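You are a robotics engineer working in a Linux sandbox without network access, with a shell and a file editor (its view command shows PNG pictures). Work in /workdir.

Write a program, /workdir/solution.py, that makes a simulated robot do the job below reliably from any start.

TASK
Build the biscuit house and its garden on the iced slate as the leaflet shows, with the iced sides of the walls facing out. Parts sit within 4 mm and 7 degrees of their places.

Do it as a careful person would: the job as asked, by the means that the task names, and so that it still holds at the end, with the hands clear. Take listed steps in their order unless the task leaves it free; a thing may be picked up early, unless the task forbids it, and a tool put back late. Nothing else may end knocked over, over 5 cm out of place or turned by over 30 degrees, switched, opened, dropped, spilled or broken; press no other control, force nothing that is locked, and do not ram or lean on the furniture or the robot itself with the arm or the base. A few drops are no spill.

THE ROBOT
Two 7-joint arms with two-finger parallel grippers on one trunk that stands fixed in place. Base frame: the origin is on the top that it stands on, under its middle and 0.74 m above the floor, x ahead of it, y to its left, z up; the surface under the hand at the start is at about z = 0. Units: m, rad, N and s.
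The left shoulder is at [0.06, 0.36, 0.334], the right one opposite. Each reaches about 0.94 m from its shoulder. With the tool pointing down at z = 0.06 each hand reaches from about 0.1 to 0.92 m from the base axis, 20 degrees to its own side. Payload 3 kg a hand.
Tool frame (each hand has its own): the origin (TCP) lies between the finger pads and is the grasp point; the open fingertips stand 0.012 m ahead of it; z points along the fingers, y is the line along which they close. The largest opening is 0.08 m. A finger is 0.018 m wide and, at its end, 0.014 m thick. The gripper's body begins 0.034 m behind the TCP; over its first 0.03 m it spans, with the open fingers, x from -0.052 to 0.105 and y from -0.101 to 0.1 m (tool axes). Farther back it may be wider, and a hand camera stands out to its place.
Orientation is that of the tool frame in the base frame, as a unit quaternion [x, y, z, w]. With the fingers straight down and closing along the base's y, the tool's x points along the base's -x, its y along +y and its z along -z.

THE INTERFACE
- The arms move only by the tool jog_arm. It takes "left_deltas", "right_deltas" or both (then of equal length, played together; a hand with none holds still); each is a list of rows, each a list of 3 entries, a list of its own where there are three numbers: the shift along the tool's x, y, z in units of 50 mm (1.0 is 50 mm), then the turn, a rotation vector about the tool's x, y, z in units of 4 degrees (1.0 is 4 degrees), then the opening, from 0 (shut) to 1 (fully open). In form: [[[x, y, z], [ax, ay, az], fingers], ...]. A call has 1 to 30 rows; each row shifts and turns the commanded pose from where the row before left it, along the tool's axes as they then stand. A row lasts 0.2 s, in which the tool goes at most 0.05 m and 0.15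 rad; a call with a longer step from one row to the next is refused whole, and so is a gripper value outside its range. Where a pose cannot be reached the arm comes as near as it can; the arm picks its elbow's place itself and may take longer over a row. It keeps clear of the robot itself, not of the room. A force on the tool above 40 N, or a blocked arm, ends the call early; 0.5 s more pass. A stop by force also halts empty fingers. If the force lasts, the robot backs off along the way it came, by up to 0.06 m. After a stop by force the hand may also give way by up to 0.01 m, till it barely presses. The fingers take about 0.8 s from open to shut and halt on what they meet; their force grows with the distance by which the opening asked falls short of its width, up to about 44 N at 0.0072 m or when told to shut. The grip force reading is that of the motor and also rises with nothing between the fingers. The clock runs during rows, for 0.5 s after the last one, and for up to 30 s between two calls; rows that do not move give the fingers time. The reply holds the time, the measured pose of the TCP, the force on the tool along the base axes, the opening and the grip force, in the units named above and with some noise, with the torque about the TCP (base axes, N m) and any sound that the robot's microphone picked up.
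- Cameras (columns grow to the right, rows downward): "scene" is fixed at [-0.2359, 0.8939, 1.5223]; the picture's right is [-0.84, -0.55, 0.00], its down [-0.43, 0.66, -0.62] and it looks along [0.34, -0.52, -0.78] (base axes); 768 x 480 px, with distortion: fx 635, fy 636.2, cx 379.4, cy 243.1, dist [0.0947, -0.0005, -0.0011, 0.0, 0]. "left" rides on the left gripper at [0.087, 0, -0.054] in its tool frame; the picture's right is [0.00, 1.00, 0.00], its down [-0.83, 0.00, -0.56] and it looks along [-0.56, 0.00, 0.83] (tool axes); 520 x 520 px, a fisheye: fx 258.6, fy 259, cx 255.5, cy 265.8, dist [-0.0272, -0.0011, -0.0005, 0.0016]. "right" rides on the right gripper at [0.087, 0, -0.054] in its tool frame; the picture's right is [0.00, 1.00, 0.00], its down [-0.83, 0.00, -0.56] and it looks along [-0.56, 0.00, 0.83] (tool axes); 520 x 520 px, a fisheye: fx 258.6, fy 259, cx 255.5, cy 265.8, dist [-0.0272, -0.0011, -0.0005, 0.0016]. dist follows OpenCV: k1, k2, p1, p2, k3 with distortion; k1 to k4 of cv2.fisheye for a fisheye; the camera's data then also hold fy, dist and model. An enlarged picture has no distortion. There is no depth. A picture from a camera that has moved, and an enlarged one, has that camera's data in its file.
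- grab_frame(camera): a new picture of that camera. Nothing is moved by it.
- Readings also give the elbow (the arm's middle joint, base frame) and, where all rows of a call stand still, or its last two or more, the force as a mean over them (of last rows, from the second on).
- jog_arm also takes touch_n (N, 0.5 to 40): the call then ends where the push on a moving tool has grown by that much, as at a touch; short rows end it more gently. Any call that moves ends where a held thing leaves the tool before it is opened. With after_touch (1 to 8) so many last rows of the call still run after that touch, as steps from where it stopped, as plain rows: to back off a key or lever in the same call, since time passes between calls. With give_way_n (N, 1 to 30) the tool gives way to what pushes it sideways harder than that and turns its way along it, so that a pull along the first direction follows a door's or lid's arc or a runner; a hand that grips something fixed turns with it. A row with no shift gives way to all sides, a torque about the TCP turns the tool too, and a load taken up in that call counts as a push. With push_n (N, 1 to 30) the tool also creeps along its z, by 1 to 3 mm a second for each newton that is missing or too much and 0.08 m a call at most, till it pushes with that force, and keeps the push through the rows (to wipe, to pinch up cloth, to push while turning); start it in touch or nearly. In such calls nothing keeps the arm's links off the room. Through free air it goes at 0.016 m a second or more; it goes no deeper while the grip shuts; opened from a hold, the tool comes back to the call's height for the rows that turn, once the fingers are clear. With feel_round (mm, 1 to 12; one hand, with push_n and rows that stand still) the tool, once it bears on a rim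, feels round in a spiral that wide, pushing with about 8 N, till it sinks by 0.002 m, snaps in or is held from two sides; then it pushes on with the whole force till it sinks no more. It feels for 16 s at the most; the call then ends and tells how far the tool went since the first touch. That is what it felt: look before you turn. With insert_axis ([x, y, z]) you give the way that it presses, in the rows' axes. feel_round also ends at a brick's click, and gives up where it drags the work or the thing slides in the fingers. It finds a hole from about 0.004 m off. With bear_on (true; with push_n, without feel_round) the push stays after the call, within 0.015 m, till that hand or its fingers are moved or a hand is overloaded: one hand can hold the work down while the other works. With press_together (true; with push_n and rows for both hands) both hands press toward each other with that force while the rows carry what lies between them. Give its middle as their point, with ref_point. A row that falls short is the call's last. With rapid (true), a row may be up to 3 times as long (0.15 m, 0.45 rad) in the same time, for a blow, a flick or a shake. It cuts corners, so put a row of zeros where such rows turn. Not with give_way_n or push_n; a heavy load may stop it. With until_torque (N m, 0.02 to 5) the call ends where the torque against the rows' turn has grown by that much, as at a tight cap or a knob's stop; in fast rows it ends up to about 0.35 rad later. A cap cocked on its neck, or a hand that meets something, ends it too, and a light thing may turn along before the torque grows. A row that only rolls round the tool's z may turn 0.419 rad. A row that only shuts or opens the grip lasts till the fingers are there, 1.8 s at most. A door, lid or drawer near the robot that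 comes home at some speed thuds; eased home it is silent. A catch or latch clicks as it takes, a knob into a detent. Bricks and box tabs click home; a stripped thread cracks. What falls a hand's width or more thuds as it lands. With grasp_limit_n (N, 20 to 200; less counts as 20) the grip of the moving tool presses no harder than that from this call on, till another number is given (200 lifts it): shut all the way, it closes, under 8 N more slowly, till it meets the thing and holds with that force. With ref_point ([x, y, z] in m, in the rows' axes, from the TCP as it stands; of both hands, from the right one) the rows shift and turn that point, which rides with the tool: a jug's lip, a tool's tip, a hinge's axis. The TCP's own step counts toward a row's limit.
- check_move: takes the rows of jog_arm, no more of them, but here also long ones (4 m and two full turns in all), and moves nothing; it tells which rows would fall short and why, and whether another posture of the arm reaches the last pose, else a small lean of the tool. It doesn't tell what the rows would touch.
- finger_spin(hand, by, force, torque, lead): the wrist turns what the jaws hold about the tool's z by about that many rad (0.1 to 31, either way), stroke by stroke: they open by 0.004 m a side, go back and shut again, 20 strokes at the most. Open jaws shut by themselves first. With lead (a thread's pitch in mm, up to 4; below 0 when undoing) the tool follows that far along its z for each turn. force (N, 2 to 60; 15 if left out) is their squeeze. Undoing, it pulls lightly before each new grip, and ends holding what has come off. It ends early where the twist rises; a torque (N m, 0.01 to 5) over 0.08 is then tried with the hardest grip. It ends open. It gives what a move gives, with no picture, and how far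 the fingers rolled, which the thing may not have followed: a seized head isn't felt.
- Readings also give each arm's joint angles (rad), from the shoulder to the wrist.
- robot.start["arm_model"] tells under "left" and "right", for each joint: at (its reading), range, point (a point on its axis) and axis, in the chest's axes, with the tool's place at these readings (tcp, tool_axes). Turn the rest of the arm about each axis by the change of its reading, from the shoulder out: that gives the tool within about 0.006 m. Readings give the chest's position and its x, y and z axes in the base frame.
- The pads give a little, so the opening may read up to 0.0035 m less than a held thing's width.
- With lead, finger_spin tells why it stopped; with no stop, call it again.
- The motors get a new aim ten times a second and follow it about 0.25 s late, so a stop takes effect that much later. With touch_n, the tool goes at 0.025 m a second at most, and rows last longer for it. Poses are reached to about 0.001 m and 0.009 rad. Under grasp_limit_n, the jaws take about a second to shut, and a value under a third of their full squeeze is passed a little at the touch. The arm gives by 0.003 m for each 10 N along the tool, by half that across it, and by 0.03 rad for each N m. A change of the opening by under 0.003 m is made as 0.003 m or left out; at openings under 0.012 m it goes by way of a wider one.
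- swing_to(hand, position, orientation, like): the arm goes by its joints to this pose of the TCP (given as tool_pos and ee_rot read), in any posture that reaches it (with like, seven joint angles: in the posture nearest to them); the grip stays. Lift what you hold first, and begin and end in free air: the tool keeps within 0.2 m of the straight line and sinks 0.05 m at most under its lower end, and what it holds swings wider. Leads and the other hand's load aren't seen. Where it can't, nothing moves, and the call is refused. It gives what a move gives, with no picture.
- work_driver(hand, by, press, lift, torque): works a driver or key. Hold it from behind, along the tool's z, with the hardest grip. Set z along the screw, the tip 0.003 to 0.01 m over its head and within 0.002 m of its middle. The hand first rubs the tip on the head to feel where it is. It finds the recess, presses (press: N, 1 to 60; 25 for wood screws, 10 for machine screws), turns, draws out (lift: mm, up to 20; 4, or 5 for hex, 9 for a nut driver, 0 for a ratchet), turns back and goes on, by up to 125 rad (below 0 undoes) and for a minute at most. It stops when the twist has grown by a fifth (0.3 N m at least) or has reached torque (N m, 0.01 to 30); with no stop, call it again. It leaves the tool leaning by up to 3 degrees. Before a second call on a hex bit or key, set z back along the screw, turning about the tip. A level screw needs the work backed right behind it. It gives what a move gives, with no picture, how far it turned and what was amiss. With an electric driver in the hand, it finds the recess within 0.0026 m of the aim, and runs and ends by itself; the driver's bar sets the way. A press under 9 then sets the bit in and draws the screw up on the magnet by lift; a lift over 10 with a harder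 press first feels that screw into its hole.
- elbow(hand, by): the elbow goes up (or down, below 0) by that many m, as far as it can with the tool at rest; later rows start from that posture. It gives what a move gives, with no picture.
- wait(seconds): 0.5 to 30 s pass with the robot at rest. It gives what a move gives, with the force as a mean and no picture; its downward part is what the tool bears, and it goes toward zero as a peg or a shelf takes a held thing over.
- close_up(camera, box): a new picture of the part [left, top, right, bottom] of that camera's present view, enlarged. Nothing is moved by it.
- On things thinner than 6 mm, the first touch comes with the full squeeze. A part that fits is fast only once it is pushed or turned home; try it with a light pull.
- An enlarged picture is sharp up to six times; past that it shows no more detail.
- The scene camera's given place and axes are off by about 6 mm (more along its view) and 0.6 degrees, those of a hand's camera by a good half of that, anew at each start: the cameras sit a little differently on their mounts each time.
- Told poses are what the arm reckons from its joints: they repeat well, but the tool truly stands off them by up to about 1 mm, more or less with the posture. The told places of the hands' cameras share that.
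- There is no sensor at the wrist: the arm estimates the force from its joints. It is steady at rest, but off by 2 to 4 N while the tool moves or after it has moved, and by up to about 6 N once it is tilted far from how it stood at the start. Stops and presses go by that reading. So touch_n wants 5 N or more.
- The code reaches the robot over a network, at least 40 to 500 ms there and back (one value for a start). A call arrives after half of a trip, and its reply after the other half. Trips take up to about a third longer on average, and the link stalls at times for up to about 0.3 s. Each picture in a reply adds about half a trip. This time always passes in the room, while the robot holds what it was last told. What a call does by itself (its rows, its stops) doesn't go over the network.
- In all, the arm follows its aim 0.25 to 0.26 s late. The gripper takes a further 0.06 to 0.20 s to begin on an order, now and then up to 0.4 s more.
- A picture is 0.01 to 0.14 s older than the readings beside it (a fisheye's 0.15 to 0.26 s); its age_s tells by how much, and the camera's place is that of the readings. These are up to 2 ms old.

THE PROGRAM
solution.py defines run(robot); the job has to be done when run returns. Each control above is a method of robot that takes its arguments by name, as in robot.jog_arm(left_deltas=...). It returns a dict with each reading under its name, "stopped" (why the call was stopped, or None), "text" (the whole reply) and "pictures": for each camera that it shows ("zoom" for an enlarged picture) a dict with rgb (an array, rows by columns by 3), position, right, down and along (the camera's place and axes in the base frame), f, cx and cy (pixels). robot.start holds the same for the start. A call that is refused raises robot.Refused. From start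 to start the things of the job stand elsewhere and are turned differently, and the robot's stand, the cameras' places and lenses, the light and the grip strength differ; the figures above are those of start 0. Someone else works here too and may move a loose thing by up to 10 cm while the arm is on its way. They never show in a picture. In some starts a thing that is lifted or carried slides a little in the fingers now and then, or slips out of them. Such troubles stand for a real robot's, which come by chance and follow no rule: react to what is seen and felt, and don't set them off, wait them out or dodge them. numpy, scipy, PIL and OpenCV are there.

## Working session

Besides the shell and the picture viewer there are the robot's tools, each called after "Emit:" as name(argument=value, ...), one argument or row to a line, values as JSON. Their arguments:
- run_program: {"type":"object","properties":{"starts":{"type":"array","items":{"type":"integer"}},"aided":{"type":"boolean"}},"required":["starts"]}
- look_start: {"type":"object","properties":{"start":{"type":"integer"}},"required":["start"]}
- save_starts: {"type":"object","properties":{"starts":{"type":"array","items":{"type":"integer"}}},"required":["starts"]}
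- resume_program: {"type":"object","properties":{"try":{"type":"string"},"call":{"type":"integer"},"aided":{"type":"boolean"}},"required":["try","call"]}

Start 0 reads:
clock: 0.0
left_tool_pos: [0.6205, 0.0527, 0.2754]
left_ee_rot: [0.0, 1.0, 0.0, 0.0]
left_ft_force: [0.0, 0.0, 0.0]
left_moment: [0.0, 0.0, 0.0]
left_finger_gap: 0.08
left_finger_force: 0.1
left_joint angles: [0.417, 0.325, 0.094, 1.782, -0.035, 1.035, 0.524]
left_elbow: [0.2199, 0.2811, 0.6069]
right_tool_pos: [0.4549, -0.4419, 0.3076]
right_ee_rot: [0.0, 1.0, 0.0, 0.0]
right_ft_force: [0.0, 0.0, 0.0]
right_moment: [0.0, 0.0, 0.0]
right_finger_gap: 0.08
right_finger_force: 0.0
right_joint angles: [-0.222, -0.412, 0.017, 2.564, 0.009, 0.99, -0.211]
right_elbow: [0.011, -0.347, 0.6571]
chest position: [0.0002, 0.0, 0.3339]
chest axes: [[1.0, 0.0, 0.0], [0.0, 1.0, 0.0], [0.0, 0.0, 1.0]]
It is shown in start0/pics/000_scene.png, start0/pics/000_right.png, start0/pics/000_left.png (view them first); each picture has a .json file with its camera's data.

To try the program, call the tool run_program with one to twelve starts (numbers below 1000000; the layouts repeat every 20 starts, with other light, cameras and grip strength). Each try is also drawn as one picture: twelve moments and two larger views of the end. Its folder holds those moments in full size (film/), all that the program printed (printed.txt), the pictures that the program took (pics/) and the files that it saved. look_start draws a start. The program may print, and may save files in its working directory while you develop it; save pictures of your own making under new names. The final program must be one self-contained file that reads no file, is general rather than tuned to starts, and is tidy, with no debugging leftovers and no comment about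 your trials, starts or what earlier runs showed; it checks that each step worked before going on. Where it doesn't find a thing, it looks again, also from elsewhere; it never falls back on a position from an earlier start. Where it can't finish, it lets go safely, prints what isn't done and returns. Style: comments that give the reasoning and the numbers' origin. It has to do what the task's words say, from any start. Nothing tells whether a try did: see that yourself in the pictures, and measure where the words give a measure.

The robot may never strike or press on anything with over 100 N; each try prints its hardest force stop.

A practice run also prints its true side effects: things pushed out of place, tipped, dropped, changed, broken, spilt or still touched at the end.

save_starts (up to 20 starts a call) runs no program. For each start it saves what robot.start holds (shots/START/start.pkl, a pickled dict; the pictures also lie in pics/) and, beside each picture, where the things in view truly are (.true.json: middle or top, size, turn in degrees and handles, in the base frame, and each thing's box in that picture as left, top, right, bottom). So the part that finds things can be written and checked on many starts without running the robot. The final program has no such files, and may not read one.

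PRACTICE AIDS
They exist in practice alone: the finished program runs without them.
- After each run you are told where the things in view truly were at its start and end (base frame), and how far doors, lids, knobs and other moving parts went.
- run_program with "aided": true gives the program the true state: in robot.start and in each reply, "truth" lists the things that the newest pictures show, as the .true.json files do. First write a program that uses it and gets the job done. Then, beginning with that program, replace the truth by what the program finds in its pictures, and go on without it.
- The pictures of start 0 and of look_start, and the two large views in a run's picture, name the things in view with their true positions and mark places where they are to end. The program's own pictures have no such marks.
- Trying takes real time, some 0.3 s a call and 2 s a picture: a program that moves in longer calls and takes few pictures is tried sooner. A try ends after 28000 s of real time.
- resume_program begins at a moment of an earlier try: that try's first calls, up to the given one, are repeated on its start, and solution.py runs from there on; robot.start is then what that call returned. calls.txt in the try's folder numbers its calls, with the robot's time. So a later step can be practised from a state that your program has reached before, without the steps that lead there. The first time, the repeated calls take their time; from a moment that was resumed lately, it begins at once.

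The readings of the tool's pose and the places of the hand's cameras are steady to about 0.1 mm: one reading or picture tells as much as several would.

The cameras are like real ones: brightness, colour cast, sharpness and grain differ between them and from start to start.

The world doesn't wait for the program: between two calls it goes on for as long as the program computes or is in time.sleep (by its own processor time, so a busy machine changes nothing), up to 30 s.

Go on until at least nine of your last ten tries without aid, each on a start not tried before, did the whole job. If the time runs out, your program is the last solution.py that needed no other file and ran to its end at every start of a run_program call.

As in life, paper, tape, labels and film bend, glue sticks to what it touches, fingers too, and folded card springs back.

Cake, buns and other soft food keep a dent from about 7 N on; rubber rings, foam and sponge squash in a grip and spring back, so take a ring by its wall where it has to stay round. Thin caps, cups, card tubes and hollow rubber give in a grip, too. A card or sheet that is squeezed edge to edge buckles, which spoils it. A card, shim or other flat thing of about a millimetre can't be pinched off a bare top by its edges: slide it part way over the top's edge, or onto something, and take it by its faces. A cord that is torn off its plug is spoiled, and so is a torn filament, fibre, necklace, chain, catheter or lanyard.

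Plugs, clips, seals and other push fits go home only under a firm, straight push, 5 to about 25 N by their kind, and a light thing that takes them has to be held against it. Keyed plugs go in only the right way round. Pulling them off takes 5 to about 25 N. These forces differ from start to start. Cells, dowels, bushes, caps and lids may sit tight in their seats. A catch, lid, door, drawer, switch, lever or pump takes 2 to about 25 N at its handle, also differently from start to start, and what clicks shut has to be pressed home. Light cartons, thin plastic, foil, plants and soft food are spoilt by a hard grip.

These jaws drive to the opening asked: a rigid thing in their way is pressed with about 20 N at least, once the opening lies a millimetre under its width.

```bash
cd /workdir; ls -laR . | head -50; cat start0/pics/*.json; nproc; free -g; python3 --version
```

```text
.:
total 16
drwxr-xr-x  4 agent agent 4096 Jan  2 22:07 .
drwxr-xr-x 22 root  root  4096 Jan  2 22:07 ..
drwxr-xr-x  2 agent agent 4096 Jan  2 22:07 pics
drwxr-xr-x  3 agent agent 4096 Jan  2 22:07 start0

./pics:
total 8
drwxr-xr-x 2 agent agent 4096 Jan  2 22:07 .
drwxr-xr-x 4 agent agent 4096 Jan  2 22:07 ..

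./start0:
total 12
drwxr-xr-x 3 agent agent 4096 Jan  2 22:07 .
drwxr-xr-x 4 agent agent 4096 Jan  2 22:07 ..
drwxr-xr-x 2 agent agent 4096 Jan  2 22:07 pics

./start0/pics:
total 1348
drwxr-xr-x 2 agent agent   4096 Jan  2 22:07 .
drwxr-xr-x 3 agent agent   4096 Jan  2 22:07 ..
-rw-r--r-- 1 agent agent    272 Jan  1  1970 000_left.json
-rw-r--r-- 1 agent agent 419964 Jan  1  1970 000_left.png
-rw-r--r-- 1 agent agent    274 Jan  1  1970 000_right.json
-rw-r--r-- 1 agent agent 341639 Jan  1  1970 000_right.png
-rw-r--r-- 1 agent agent    273 Jan  1  1970 000_scene.json
-rw-r--r-- 1 agent agent 591518 Jan  1  1970 000_scene.png
{"position": [0.5349, 0.0531, 0.3289], "right": [0.0017, 1.0, 0.0013], "down": [0.8273, -0.002, 0.5618], "along": [0.5618, 0.0001, -0.8273], "f": 258.6, "cx": 255.5, "cy": 265.8, "fy": 259.0, "dist": [-0.0272, -0.0011, -0.0005, 0.0016], "model": "fisheye", "age_s": 0.172}{"position": [0.3685, -0.4432, 0.3614], "right": [0.0013, 1.0, 0.0012], "down": [0.8275, -0.0018, 0.5615], "along": [0.5615, 0.0003, -0.8275], "f": 258.6, "cx": 255.5, "cy": 265.8, "fy": 259.0, "dist": [-0.0272, -0.0011, -0.0005, 0.0016], "model": "fisheye", "age_s": 0.179}{"position": [-0.2359, 0.8939, 1.5223], "right": [-0.8362, -0.5485, 0.0], "down": [-0.4303, 0.656, -0.62], "along": [0.3401, -0.5184, -0.7846], "f": 635.0, "cx": 379.4, "cy": 243.1, "fy": 636.2, "dist": [0.0947, -0.0005, -0.0011, 0.0, 0], "model": "radial", "age_s": 0.026}2
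               total        used        free      shared  buff/cache   available
Mem:               3           0           3           0           0           3
Swap:              0           0           0
Python 3.13.15
```

View /workdir/start0/pics/000_scene.png

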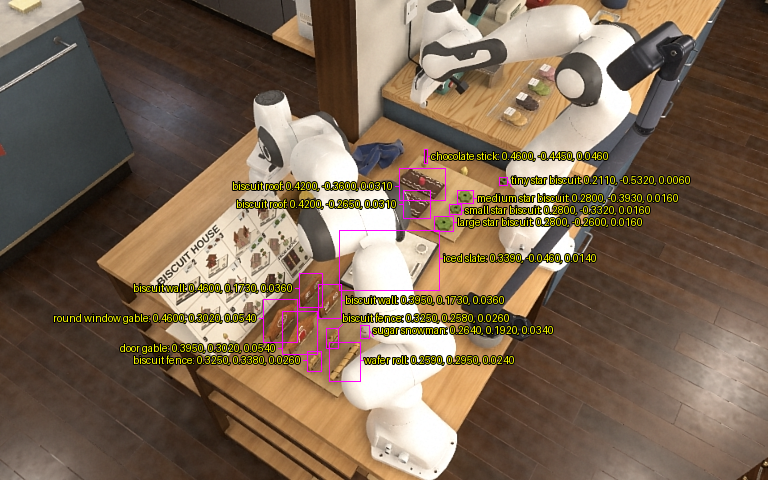

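View /workdir/start0/pics/000_right.png

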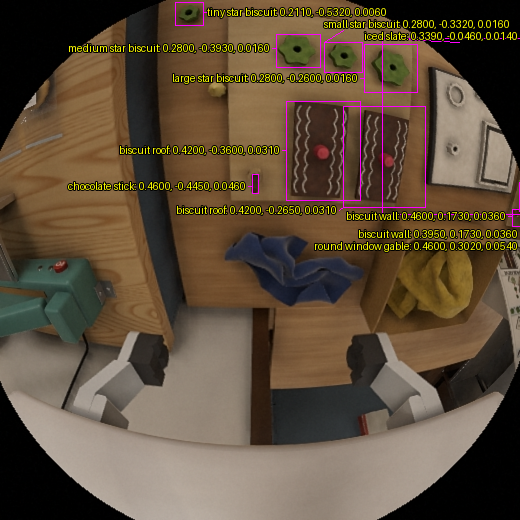

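View /workdir/start0/pics/000_left.png

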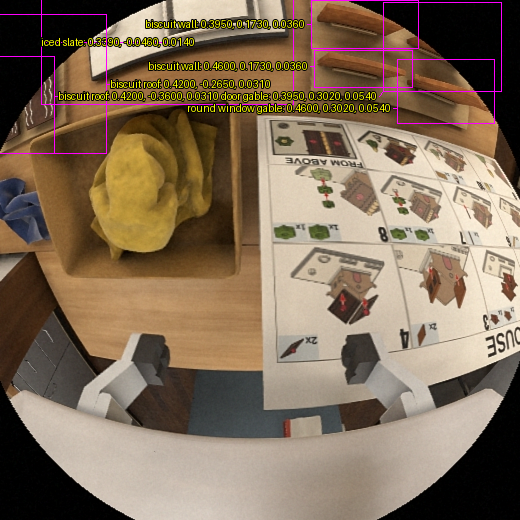

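Emit:
save_starts(
  starts=[0,1,2,3,4,5,6,7,8,9,10,11,12,13,14,15,16,17,18,19],
)

```text
shots/0: start.pkl, pics/000_scene.true.json, pics/000_right.true.json, pics/000_left.true.json
shots/1: start.pkl, pics/000_scene.true.json, pics/000_right.true.json, pics/000_left.true.json
shots/2: start.pkl, pics/000_scene.true.json, pics/000_right.true.json, pics/000_left.true.json
shots/3: start.pkl, pics/000_scene.true.json, pics/000_right.true.json, pics/000_left.true.json
shots/4: start.pkl, pics/000_scene.true.json, pics/000_right.true.json, pics/000_left.true.json
shots/5: start.pkl, pics/000_scene.true.json, pics/000_right.true.json, pics/000_left.true.json
shots/6: start.pkl, pics/000_scene.true.json, pics/000_right.true.json, pics/000_left.true.json
shots/7: start.pkl, pics/000_scene.true.json, pics/000_right.true.json, pics/000_left.true.json
shots/8: start.pkl, pics/000_scene.true.json, pics/000_right.true.json, pics/000_left.true.json
shots/9: start.pkl, pics/000_scene.true.json, pics/000_right.true.json, pics/000_left.true.json
shots/10: start.pkl, pics/000_scene.true.json, pics/000_right.true.json, pics/000_left.true.json
shots/11: start.pkl, pics/000_scene.true.json, pics/000_right.true.json, pics/000_left.true.json
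shots/12: start.pkl, pics/000_scene.true.json, pics/000_right.true.json, pics/000_left.true.json
shots/13: start.pkl, pics/000_scene.true.json, pics/000_right.true.json, pics/000_left.true.json
shots/14: start.pkl, pics/000_scene.true.json, pics/000_right.true.json, pics/000_left.true.json
shots/15: start.pkl, pics/000_scene.true.json, pics/000_right.true.json, pics/000_left.true.json
shots/16: start.pkl, pics/000_scene.true.json, pics/000_right.true.json, pics/000_left.true.json
shots/17: start.pkl, pics/000_scene.true.json, pics/000_right.true.json, pics/000_left.true.json
shots/18: start.pkl, pics/000_scene.true.json, pics/000_right.true.json, pics/000_left.true.json
shots/19: start.pkl, pics/000_scene.true.json, pics/000_right.true.json, pics/000_left.true.json
```

Emit:
look_start(
  start=1,
)

```text
clock: 0.0
left_tool_pos: [0.5478, 0.0351, 0.2451]
left_ee_rot: [0.0, 1.0, 0.0, 0.0]
left_ft_force: [0.0, 0.0, 0.0]
left_moment: [0.0, 0.0, 0.0]
left_finger_gap: 0.08
left_finger_force: 0.1
left_joint angles: [0.522, 0.209, 0.07, 2.033, -0.017, 0.901, 0.6]
left_elbow: [0.184, 0.282, 0.626]
right_tool_pos: [0.4727, -0.3764, 0.2684]
right_ee_rot: [0.001, 1.0, 0.0, 0.001]
right_ft_force: [0.0, 0.0, 0.0]
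right_moment: [0.0, 0.0, 0.0]
right_finger_gap: 0.08
right_finger_force: 0.2
right_joint angles: [-0.056, -0.323, 0.016, 2.594, 0.007, 0.869, -0.044]
right_elbow: [0.0381, -0.3571, 0.66]
chest position: [-0.0003, -0.0001, 0.3338]
chest axes: [[1.0, 0.0, 0.0], [0.0, 1.0, 0.0], [0.0, 0.0, 1.0]]
pictures: runs/002_start1/pics/000_scene.png, runs/002_start1/pics/000_right.png, runs/002_start1/pics/000_left.png
```

```bash
cd /workdir; python3 -c "
import json,pickle
for c in ['scene','left','right']:
    print(c); 
    t=json.load(open(f'shots/0/pics/000_{c}.true.json'))
    if isinstance(t,dict):
        for k,v in t.items():
            if isinstance(v,list):
                print(k)
                for x in v: print('  ',x)
            else: print(k,v)
    else:
        for x in t: print(x)
s=pickle.load(open('shots/0/start.pkl','rb'))
for k,v in s.items():
    if k!='pictures': print(k,v)
print({c:{k:(v if k!='rgb' else v.shape) for k,v in p.items()} for c,p in s['pictures'].items()})
"; pip list 2>/dev/null
```

```text
scene
time_s 0.0
things
   {'name': 'iced slate', 'centre': [0.339, -0.046, 0.014], 'size': [0.26, 0.2, 0.028], 'yaw': -84.0, 'tilt': 0, 'foot_top_z': [0.0, 0.028], 'box': [339, 230, 439, 290]}
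   {'name': 'door gable', 'centre': [0.395, 0.302, 0.054], 'size': [0.14, 0.007, 0.088], 'yaw': -90.0, 'tilt': 0, 'foot_top_z': [0.01, 0.098], 'box': [282, 311, 317, 354]}
   {'name': 'biscuit wall', 'centre': [0.395, 0.173, 0.036], 'size': [0.092, 0.007, 0.052], 'yaw': -90.0, 'tilt': 0, 'foot_top_z': [0.01, 0.062], 'box': [318, 284, 341, 318]}
   {'name': 'biscuit roof', 'centre': [0.42, -0.265, 0.031], 'size': [0.07, 0.132, 0.026], 'yaw': -90.0, 'tilt': 0, 'foot_top_z': [0.018, 0.044], 'box': [403, 190, 430, 218]}
   {'name': 'biscuit fence', 'centre': [0.325, 0.338, 0.026], 'size': [0.05, 0.006, 0.032], 'yaw': -90.0, 'tilt': 0, 'foot_top_z': [0.01, 0.042], 'box': [307, 351, 321, 371]}
   {'name': 'round window gable', 'centre': [0.46, 0.302, 0.054], 'size': [0.14, 0.007, 0.088], 'yaw': -90.0, 'tilt': 0, 'foot_top_z': [0.01, 0.098], 'box': [263, 299, 297, 342]}
   {'name': 'biscuit wall', 'centre': [0.46, 0.173, 0.036], 'size': [0.092, 0.007, 0.052], 'yaw': -90.0, 'tilt': 0, 'foot_top_z': [0.01, 0.062], 'box': [299, 273, 322, 307]}
   {'name': 'biscuit roof', 'centre': [0.42, -0.36, 0.031], 'size': [0.07, 0.132, 0.026], 'yaw': -90.0, 'tilt': 0, 'foot_top_z': [0.018, 0.044], 'box': [399, 168, 445, 200]}
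   {'name': 'biscuit fence', 'centre': [0.325, 0.258, 0.026], 'size': [0.05, 0.006, 0.032], 'yaw': -90.0, 'tilt': 0, 'foot_top_z': [0.01, 0.042], 'box': [326, 328, 338, 348]}
   {'name': 'wafer roll', 'centre': [0.259, 0.295, 0.024], 'size': [0.014, 0.12, 0.014], 'yaw': 0.0, 'tilt': 11, 'foot_top_z': [0.016, 0.032], 'box': [329, 342, 360, 381]}
   {'name': 'sugar snowman', 'centre': [0.264, 0.192, 0.034], 'size': [0.027, 0.027, 0.048], 'yaw': 148.0, 'tilt': 0, 'foot_top_z': [0.01, 0.058], 'box': [360, 325, 369, 338]}
   {'name': 'chocolate stick', 'centre': [0.46, -0.445, 0.046], 'size': [0.008, 0.008, 0.072], 'yaw': -90.0, 'tilt': 0, 'foot_top_z': [0.01, 0.082], 'box': [424, 149, 427, 163]}
   {'name': 'large star biscuit', 'centre': [0.28, -0.26, 0.016], 'size': [0.05, 0.05, 0.011], 'yaw': -90.0, 'tilt': 0, 'foot_top_z': [0.01, 0.021], 'box': [434, 216, 453, 231]}
   {'name': 'medium star biscuit', 'centre': [0.28, -0.393, 0.016], 'size': [0.042, 0.042, 0.011], 'yaw': -90.0, 'tilt': 0, 'foot_top_z': [0.01, 0.021], 'box': [457, 190, 473, 203]}
   {'name': 'small star biscuit', 'centre': [0.28, -0.332, 0.016], 'size': [0.033, 0.033, 0.011], 'yaw': -90.0, 'tilt': 0, 'foot_top_z': [0.01, 0.021], 'box': [449, 204, 461, 214]}
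   {'name': 'tiny star biscuit', 'centre': [0.211, -0.532, 0.006], 'size': [0.025, 0.025, 0.011], 'yaw': -131.0, 'tilt': 0, 'foot_top_z': [0.0, 0.011], 'box': [499, 177, 507, 185]}
left
time_s 0.0
things
   {'name': 'iced slate', 'centre': [0.339, -0.046, 0.014], 'size': [0.26, 0.2, 0.028], 'yaw': -84.0, 'tilt': 0, 'foot_top_z': [0.0, 0.028], 'box': [41, -17, 293, 104]}
   {'name': 'door gable', 'centre': [0.395, 0.302, 0.054], 'size': [0.14, 0.007, 0.088], 'yaw': -90.0, 'tilt': 0, 'foot_top_z': [0.01, 0.098], 'box': [383, 2, 501, 91]}
   {'name': 'biscuit wall', 'centre': [0.395, 0.173, 0.036], 'size': [0.092, 0.007, 0.052], 'yaw': -90.0, 'tilt': 0, 'foot_top_z': [0.01, 0.062], 'box': [311, 0, 418, 48]}
   {'name': 'biscuit roof', 'centre': [0.42, -0.265, 0.031], 'size': [0.07, 0.132, 0.026], 'yaw': -90.0, 'tilt': 0, 'foot_top_z': [0.018, 0.044], 'box': [-13, 14, 106, 153]}
   {'name': 'biscuit fence', 'centre': [0.325, 0.338, 0.026], 'size': [0.05, 0.006, 0.032], 'yaw': -90.0, 'tilt': 0, 'foot_top_z': [0.01, 0.042]}
   {'name': 'round window gable', 'centre': [0.46, 0.302, 0.054], 'size': [0.14, 0.007, 0.088], 'yaw': -90.0, 'tilt': 0, 'foot_top_z': [0.01, 0.098], 'box': [397, 59, 494, 123]}
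   {'name': 'biscuit wall', 'centre': [0.46, 0.173, 0.036], 'size': [0.092, 0.007, 0.052], 'yaw': -90.0, 'tilt': 0, 'foot_top_z': [0.01, 0.062], 'box': [314, 50, 412, 87]}
   {'name': 'biscuit roof', 'centre': [0.42, -0.36, 0.031], 'size': [0.07, 0.132, 0.026], 'yaw': -90.0, 'tilt': 0, 'foot_top_z': [0.018, 0.044], 'box': [-13, 56, 54, 153]}
   {'name': 'biscuit fence', 'centre': [0.325, 0.258, 0.026], 'size': [0.05, 0.006, 0.032], 'yaw': -90.0, 'tilt': 0, 'foot_top_z': [0.01, 0.042]}
   {'name': 'wafer roll', 'centre': [0.259, 0.295, 0.024], 'size': [0.014, 0.12, 0.014], 'yaw': 0.0, 'tilt': 11, 'foot_top_z': [0.016, 0.032]}
   {'name': 'sugar snowman', 'centre': [0.264, 0.192, 0.034], 'size': [0.027, 0.027, 0.048], 'yaw': 148.0, 'tilt': 0, 'foot_top_z': [0.01, 0.058]}
   {'name': 'chocolate stick', 'centre': [0.46, -0.445, 0.046], 'size': [0.008, 0.008, 0.072], 'yaw': -90.0, 'tilt': 0, 'foot_top_z': [0.01, 0.082]}
   {'name': 'large star biscuit', 'centre': [0.28, -0.26, 0.016], 'size': [0.05, 0.05, 0.011], 'yaw': -90.0, 'tilt': 0, 'foot_top_z': [0.01, 0.021]}
   {'name': 'medium star biscuit', 'centre': [0.28, -0.393, 0.016], 'size': [0.042, 0.042, 0.011], 'yaw': -90.0, 'tilt': 0, 'foot_top_z': [0.01, 0.021]}
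   {'name': 'small star biscuit', 'centre': [0.28, -0.332, 0.016], 'size': [0.033, 0.033, 0.011], 'yaw': -90.0, 'tilt': 0, 'foot_top_z': [0.01, 0.021]}
   {'name': 'tiny star biscuit', 'centre': [0.211, -0.532, 0.006], 'size': [0.025, 0.025, 0.011], 'yaw': -131.0, 'tilt': 0, 'foot_top_z': [0.0, 0.011]}
right
time_s 0.0
things
   {'name': 'iced slate', 'centre': [0.339, -0.046, 0.014], 'size': [0.26, 0.2, 0.028], 'yaw': -84.0, 'tilt': 0, 'foot_top_z': [0.0, 0.028], 'box': [382, 38, 536, 214]}
   {'name': 'door gable', 'centre': [0.395, 0.302, 0.054], 'size': [0.14, 0.007, 0.088], 'yaw': -90.0, 'tilt': 0, 'foot_top_z': [0.01, 0.098]}
   {'name': 'biscuit wall', 'centre': [0.395, 0.173, 0.036], 'size': [0.092, 0.007, 0.052], 'yaw': -90.0, 'tilt': 0, 'foot_top_z': [0.01, 0.062], 'box': [519, 182, 533, 194]}
   {'name': 'biscuit roof', 'centre': [0.42, -0.265, 0.031], 'size': [0.07, 0.132, 0.026], 'yaw': -90.0, 'tilt': 0, 'foot_top_z': [0.018, 0.044], 'box': [343, 106, 425, 207]}
   {'name': 'biscuit fence', 'centre': [0.325, 0.338, 0.026], 'size': [0.05, 0.006, 0.032], 'yaw': -90.0, 'tilt': 0, 'foot_top_z': [0.01, 0.042]}
   {'name': 'round window gable', 'centre': [0.46, 0.302, 0.054], 'size': [0.14, 0.007, 0.088], 'yaw': -90.0, 'tilt': 0, 'foot_top_z': [0.01, 0.098], 'box': [533, 216, 537, 220]}
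   {'name': 'biscuit wall', 'centre': [0.46, 0.173, 0.036], 'size': [0.092, 0.007, 0.052], 'yaw': -90.0, 'tilt': 0, 'foot_top_z': [0.01, 0.062], 'box': [512, 209, 537, 226]}
   {'name': 'biscuit roof', 'centre': [0.42, -0.36, 0.031], 'size': [0.07, 0.132, 0.026], 'yaw': -90.0, 'tilt': 0, 'foot_top_z': [0.018, 0.044], 'box': [286, 101, 360, 200]}
   {'name': 'biscuit fence', 'centre': [0.325, 0.258, 0.026], 'size': [0.05, 0.006, 0.032], 'yaw': -90.0, 'tilt': 0, 'foot_top_z': [0.01, 0.042]}
   {'name': 'wafer roll', 'centre': [0.259, 0.295, 0.024], 'size': [0.014, 0.12, 0.014], 'yaw': 0.0, 'tilt': 11, 'foot_top_z': [0.016, 0.032]}
   {'name': 'sugar snowman', 'centre': [0.264, 0.192, 0.034], 'size': [0.027, 0.027, 0.048], 'yaw': 148.0, 'tilt': 0, 'foot_top_z': [0.01, 0.058]}
   {'name': 'chocolate stick', 'centre': [0.46, -0.445, 0.046], 'size': [0.008, 0.008, 0.072], 'yaw': -90.0, 'tilt': 0, 'foot_top_z': [0.01, 0.082], 'box': [252, 174, 258, 193]}
   {'name': 'large star biscuit', 'centre': [0.28, -0.26, 0.016], 'size': [0.05, 0.05, 0.011], 'yaw': -90.0, 'tilt': 0, 'foot_top_z': [0.01, 0.021], 'box': [364, 44, 417, 92]}
   {'name': 'medium star biscuit', 'centre': [0.28, -0.393, 0.016], 'size': [0.042, 0.042, 0.011], 'yaw': -90.0, 'tilt': 0, 'foot_top_z': [0.01, 0.021], 'box': [276, 34, 320, 67]}
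   {'name': 'small star biscuit', 'centre': [0.28, -0.332, 0.016], 'size': [0.033, 0.033, 0.011], 'yaw': -90.0, 'tilt': 0, 'foot_top_z': [0.01, 0.021], 'box': [324, 42, 362, 72]}
   {'name': 'tiny star biscuit', 'centre': [0.211, -0.532, 0.006], 'size': [0.025, 0.025, 0.011], 'yaw': -131.0, 'tilt': 0, 'foot_top_z': [0.0, 0.011], 'box': [175, 2, 203, 25]}
stopped None
text clock: 0.0
left_tool_pos: [0.6205, 0.0527, 0.2754]
left_ee_rot: [0.0, 1.0, 0.0, 0.0]
left_ft_force: [0.0, 0.0, 0.0]
left_moment: [0.0, 0.0, 0.0]
left_finger_gap: 0.08
left_finger_force: 0.1
left_joint angles: [0.417, 0.325, 0.094, 1.782, -0.035, 1.035, 0.524]
left_elbow: [0.2199, 0.2811, 0.6069]
right_tool_pos: [0.4549, -0.4419, 0.3076]
right_ee_rot: [0.0, 1.0, 0.0, 0.0]
right_ft_force: [0.0, 0.0, 0.0]
right_moment: [0.0, 0.0, 0.0]
right_finger_gap: 0.08
right_finger_force: 0.0
right_joint angles: [-0.222, -0.412, 0.017, 2.564, 0.009, 0.99, -0.211]
right_elbow: [0.011, -0.347, 0.6571]
chest position: [0.0002, 0.0, 0.3339]
chest axes: [[1.0, 0.0, 0.0], [0.0, 1.0, 0.0], [0.0, 0.0, 1.0]]
clock 0.0
left_tool_pos [0.6205, 0.0527, 0.2754]
left_ee_rot [0.0, 1.0, 0.0, 0.0]
left_ft_force [0.0, 0.0, 0.0]
left_moment [0.0, 0.0, 0.0]
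left_finger_gap 0.08
left_finger_force 0.1
left_joint angles [0.417, 0.325, 0.094, 1.782, -0.035, 1.035, 0.524]
left_elbow [0.2199, 0.2811, 0.6069]
right_tool_pos [0.4549, -0.4419, 0.3076]
right_ee_rot [0.0, 1.0, 0.0, 0.0]
right_ft_force [0.0, 0.0, 0.0]
right_moment [0.0, 0.0, 0.0]
right_finger_gap 0.08
right_finger_force 0.0
right_joint angles [-0.222, -0.412, 0.017, 2.564, 0.009, 0.99, -0.211]
right_elbow [0.011, -0.347, 0.6571]
chest position [0.0002, 0.0, 0.3339]
chest axes [[1.0, 0.0, 0.0], [0.0, 1.0, 0.0], [0.0, 0.0, 1.0]]
arm_model {'left': {'at': [0.41626, 0.3255, 0.09477, 1.78198, -0.03526, 1.0355, 0.52377], 'range': [[-2.86234, 2.86234], [-1.72788, 1.72788], [-2.86234, 2.86234], [0.10472, 3.03687], [-2.86234, 2.86234], [-0.57596, 3.12414], [-3.64774, 2.07694]], 'point': [[0.06, 0.36, 0.0], [0.06, 0.36, 0.0], [0.1524, 0.3191, 0.2994], [0.2204, 0.2805, 0.2732], [0.5443, 0.0967, 0.1483], [0.5443, 0.0967, 0.1483], [0.6205, 0.0527, 0.0413]], 'axis': [[0.0, 0.0, -1.0], [0.4044, 0.9146, 0.0], [-0.2924, 0.1293, -0.9475], [0.4846, 0.8742, -0.0303], [-0.7448, 0.4305, 0.5099], [0.5005, 0.8658, 0.0001], [-0.0002, 0.0, 1.0]], 'slides': [False, False, False, False, False, False, False], 'tcp': [0.6205, 0.0527, -0.0587], 'tool_axes': [[-1.0, 0.0003, -0.0002], [0.0003, 1.0, 0.0], [0.0002, 0.0, -1.0]]}, 'right': {'at': [-0.22201, -0.41172, 0.01658, 2.56389, 0.0082, 0.98925, -0.21101], 'range': [[-2.86234, 2.86234], [-1.72788, 1.72788], [-2.86234, 2.86234], [0.10472, 3.03687], [-2.86234, 2.86234], [-0.57596, 3.12414], [-3.64774, 2.07694]], 'point': [[0.06, -0.36, 0.0], [0.06, -0.36, 0.0], [-0.0634, -0.3322, 0.2896], [0.0107, -0.3475, 0.3226], [0.3689, -0.4236, 0.1807], [0.3689, -0.4236, 0.1807], [0.4549, -0.442, 0.0737]], 'axis': [[0.0, 0.0, 1.0], [0.2202, 0.9755, 0.0], [-0.3904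, 0.0881, 0.9164], [0.2053, 0.9787, -0.0067], [0.8171, -0.1751, -0.5493], [0.2096, 0.9778, 0.0001], [0.0, 0.0001, -1.0]], 'slides': [False, False, False, False, False, False, False], 'tcp': [0.4549, -0.442, -0.0263], 'tool_axes': [[-1.0, 0.0002, 0.0], [0.0002, 1.0, 0.0001], [0.0, 0.0001, -1.0]]}}
{'scene': {'position': array([-0.2359,  0.8939,  1.5223]), 'right': array([-0.8362, -0.5485,  0.    ]), 'down': array([-0.4303,  0.656 , -0.62  ]), 'along': array([ 0.3401, -0.5184, -0.7846]), 'f': 635.0, 'cx': 379.4, 'cy': 243.1, 'fy': 636.2, 'dist': array([ 0.0947, -0.0005, -0.0011,  0.    ,  0.    ]), 'model': 'radial', 'age_s': 0.026, 'rgb': (480, 768, 3)}, 'right': {'position': array([ 0.3685, -0.4432,  0.3614]), 'right': array([0.0013, 1.    , 0.0012]), 'down': array([ 0.8275, -0.0018,  0.5615]), 'along': array([ 5.615e-01,  3.000e-04, -8.275e-01]), 'f': 258.6, 'cx': 255.5, 'cy': 265.8, 'fy': 259.0, 'dist': array([-0.0272, -0.0011, -0.0005,  0.0016]), 'model': 'fisheye', 'age_s': 0.179, 'rgb': (520, 520, 3)}, 'left': {'position': array([0.5349, 0.0531, 0.3289]), 'right': array([0.0017, 1.    , 0.0013]), 'down': array([ 0.8273, -0.002 ,  0.5618]), 'along': array([ 5.618e-01,  1.000e-04, -8.273e-01]), 'f': 258.6, 'cx': 255.5, 'cy': 265.8, 'fy': 259.0, 'dist': array([-0.0272, -0.0011, -0.0005,  0.0016]), 'model': 'fisheye', 'age_s': 0.172, 'rgb': (520, 520, 3)}}
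```

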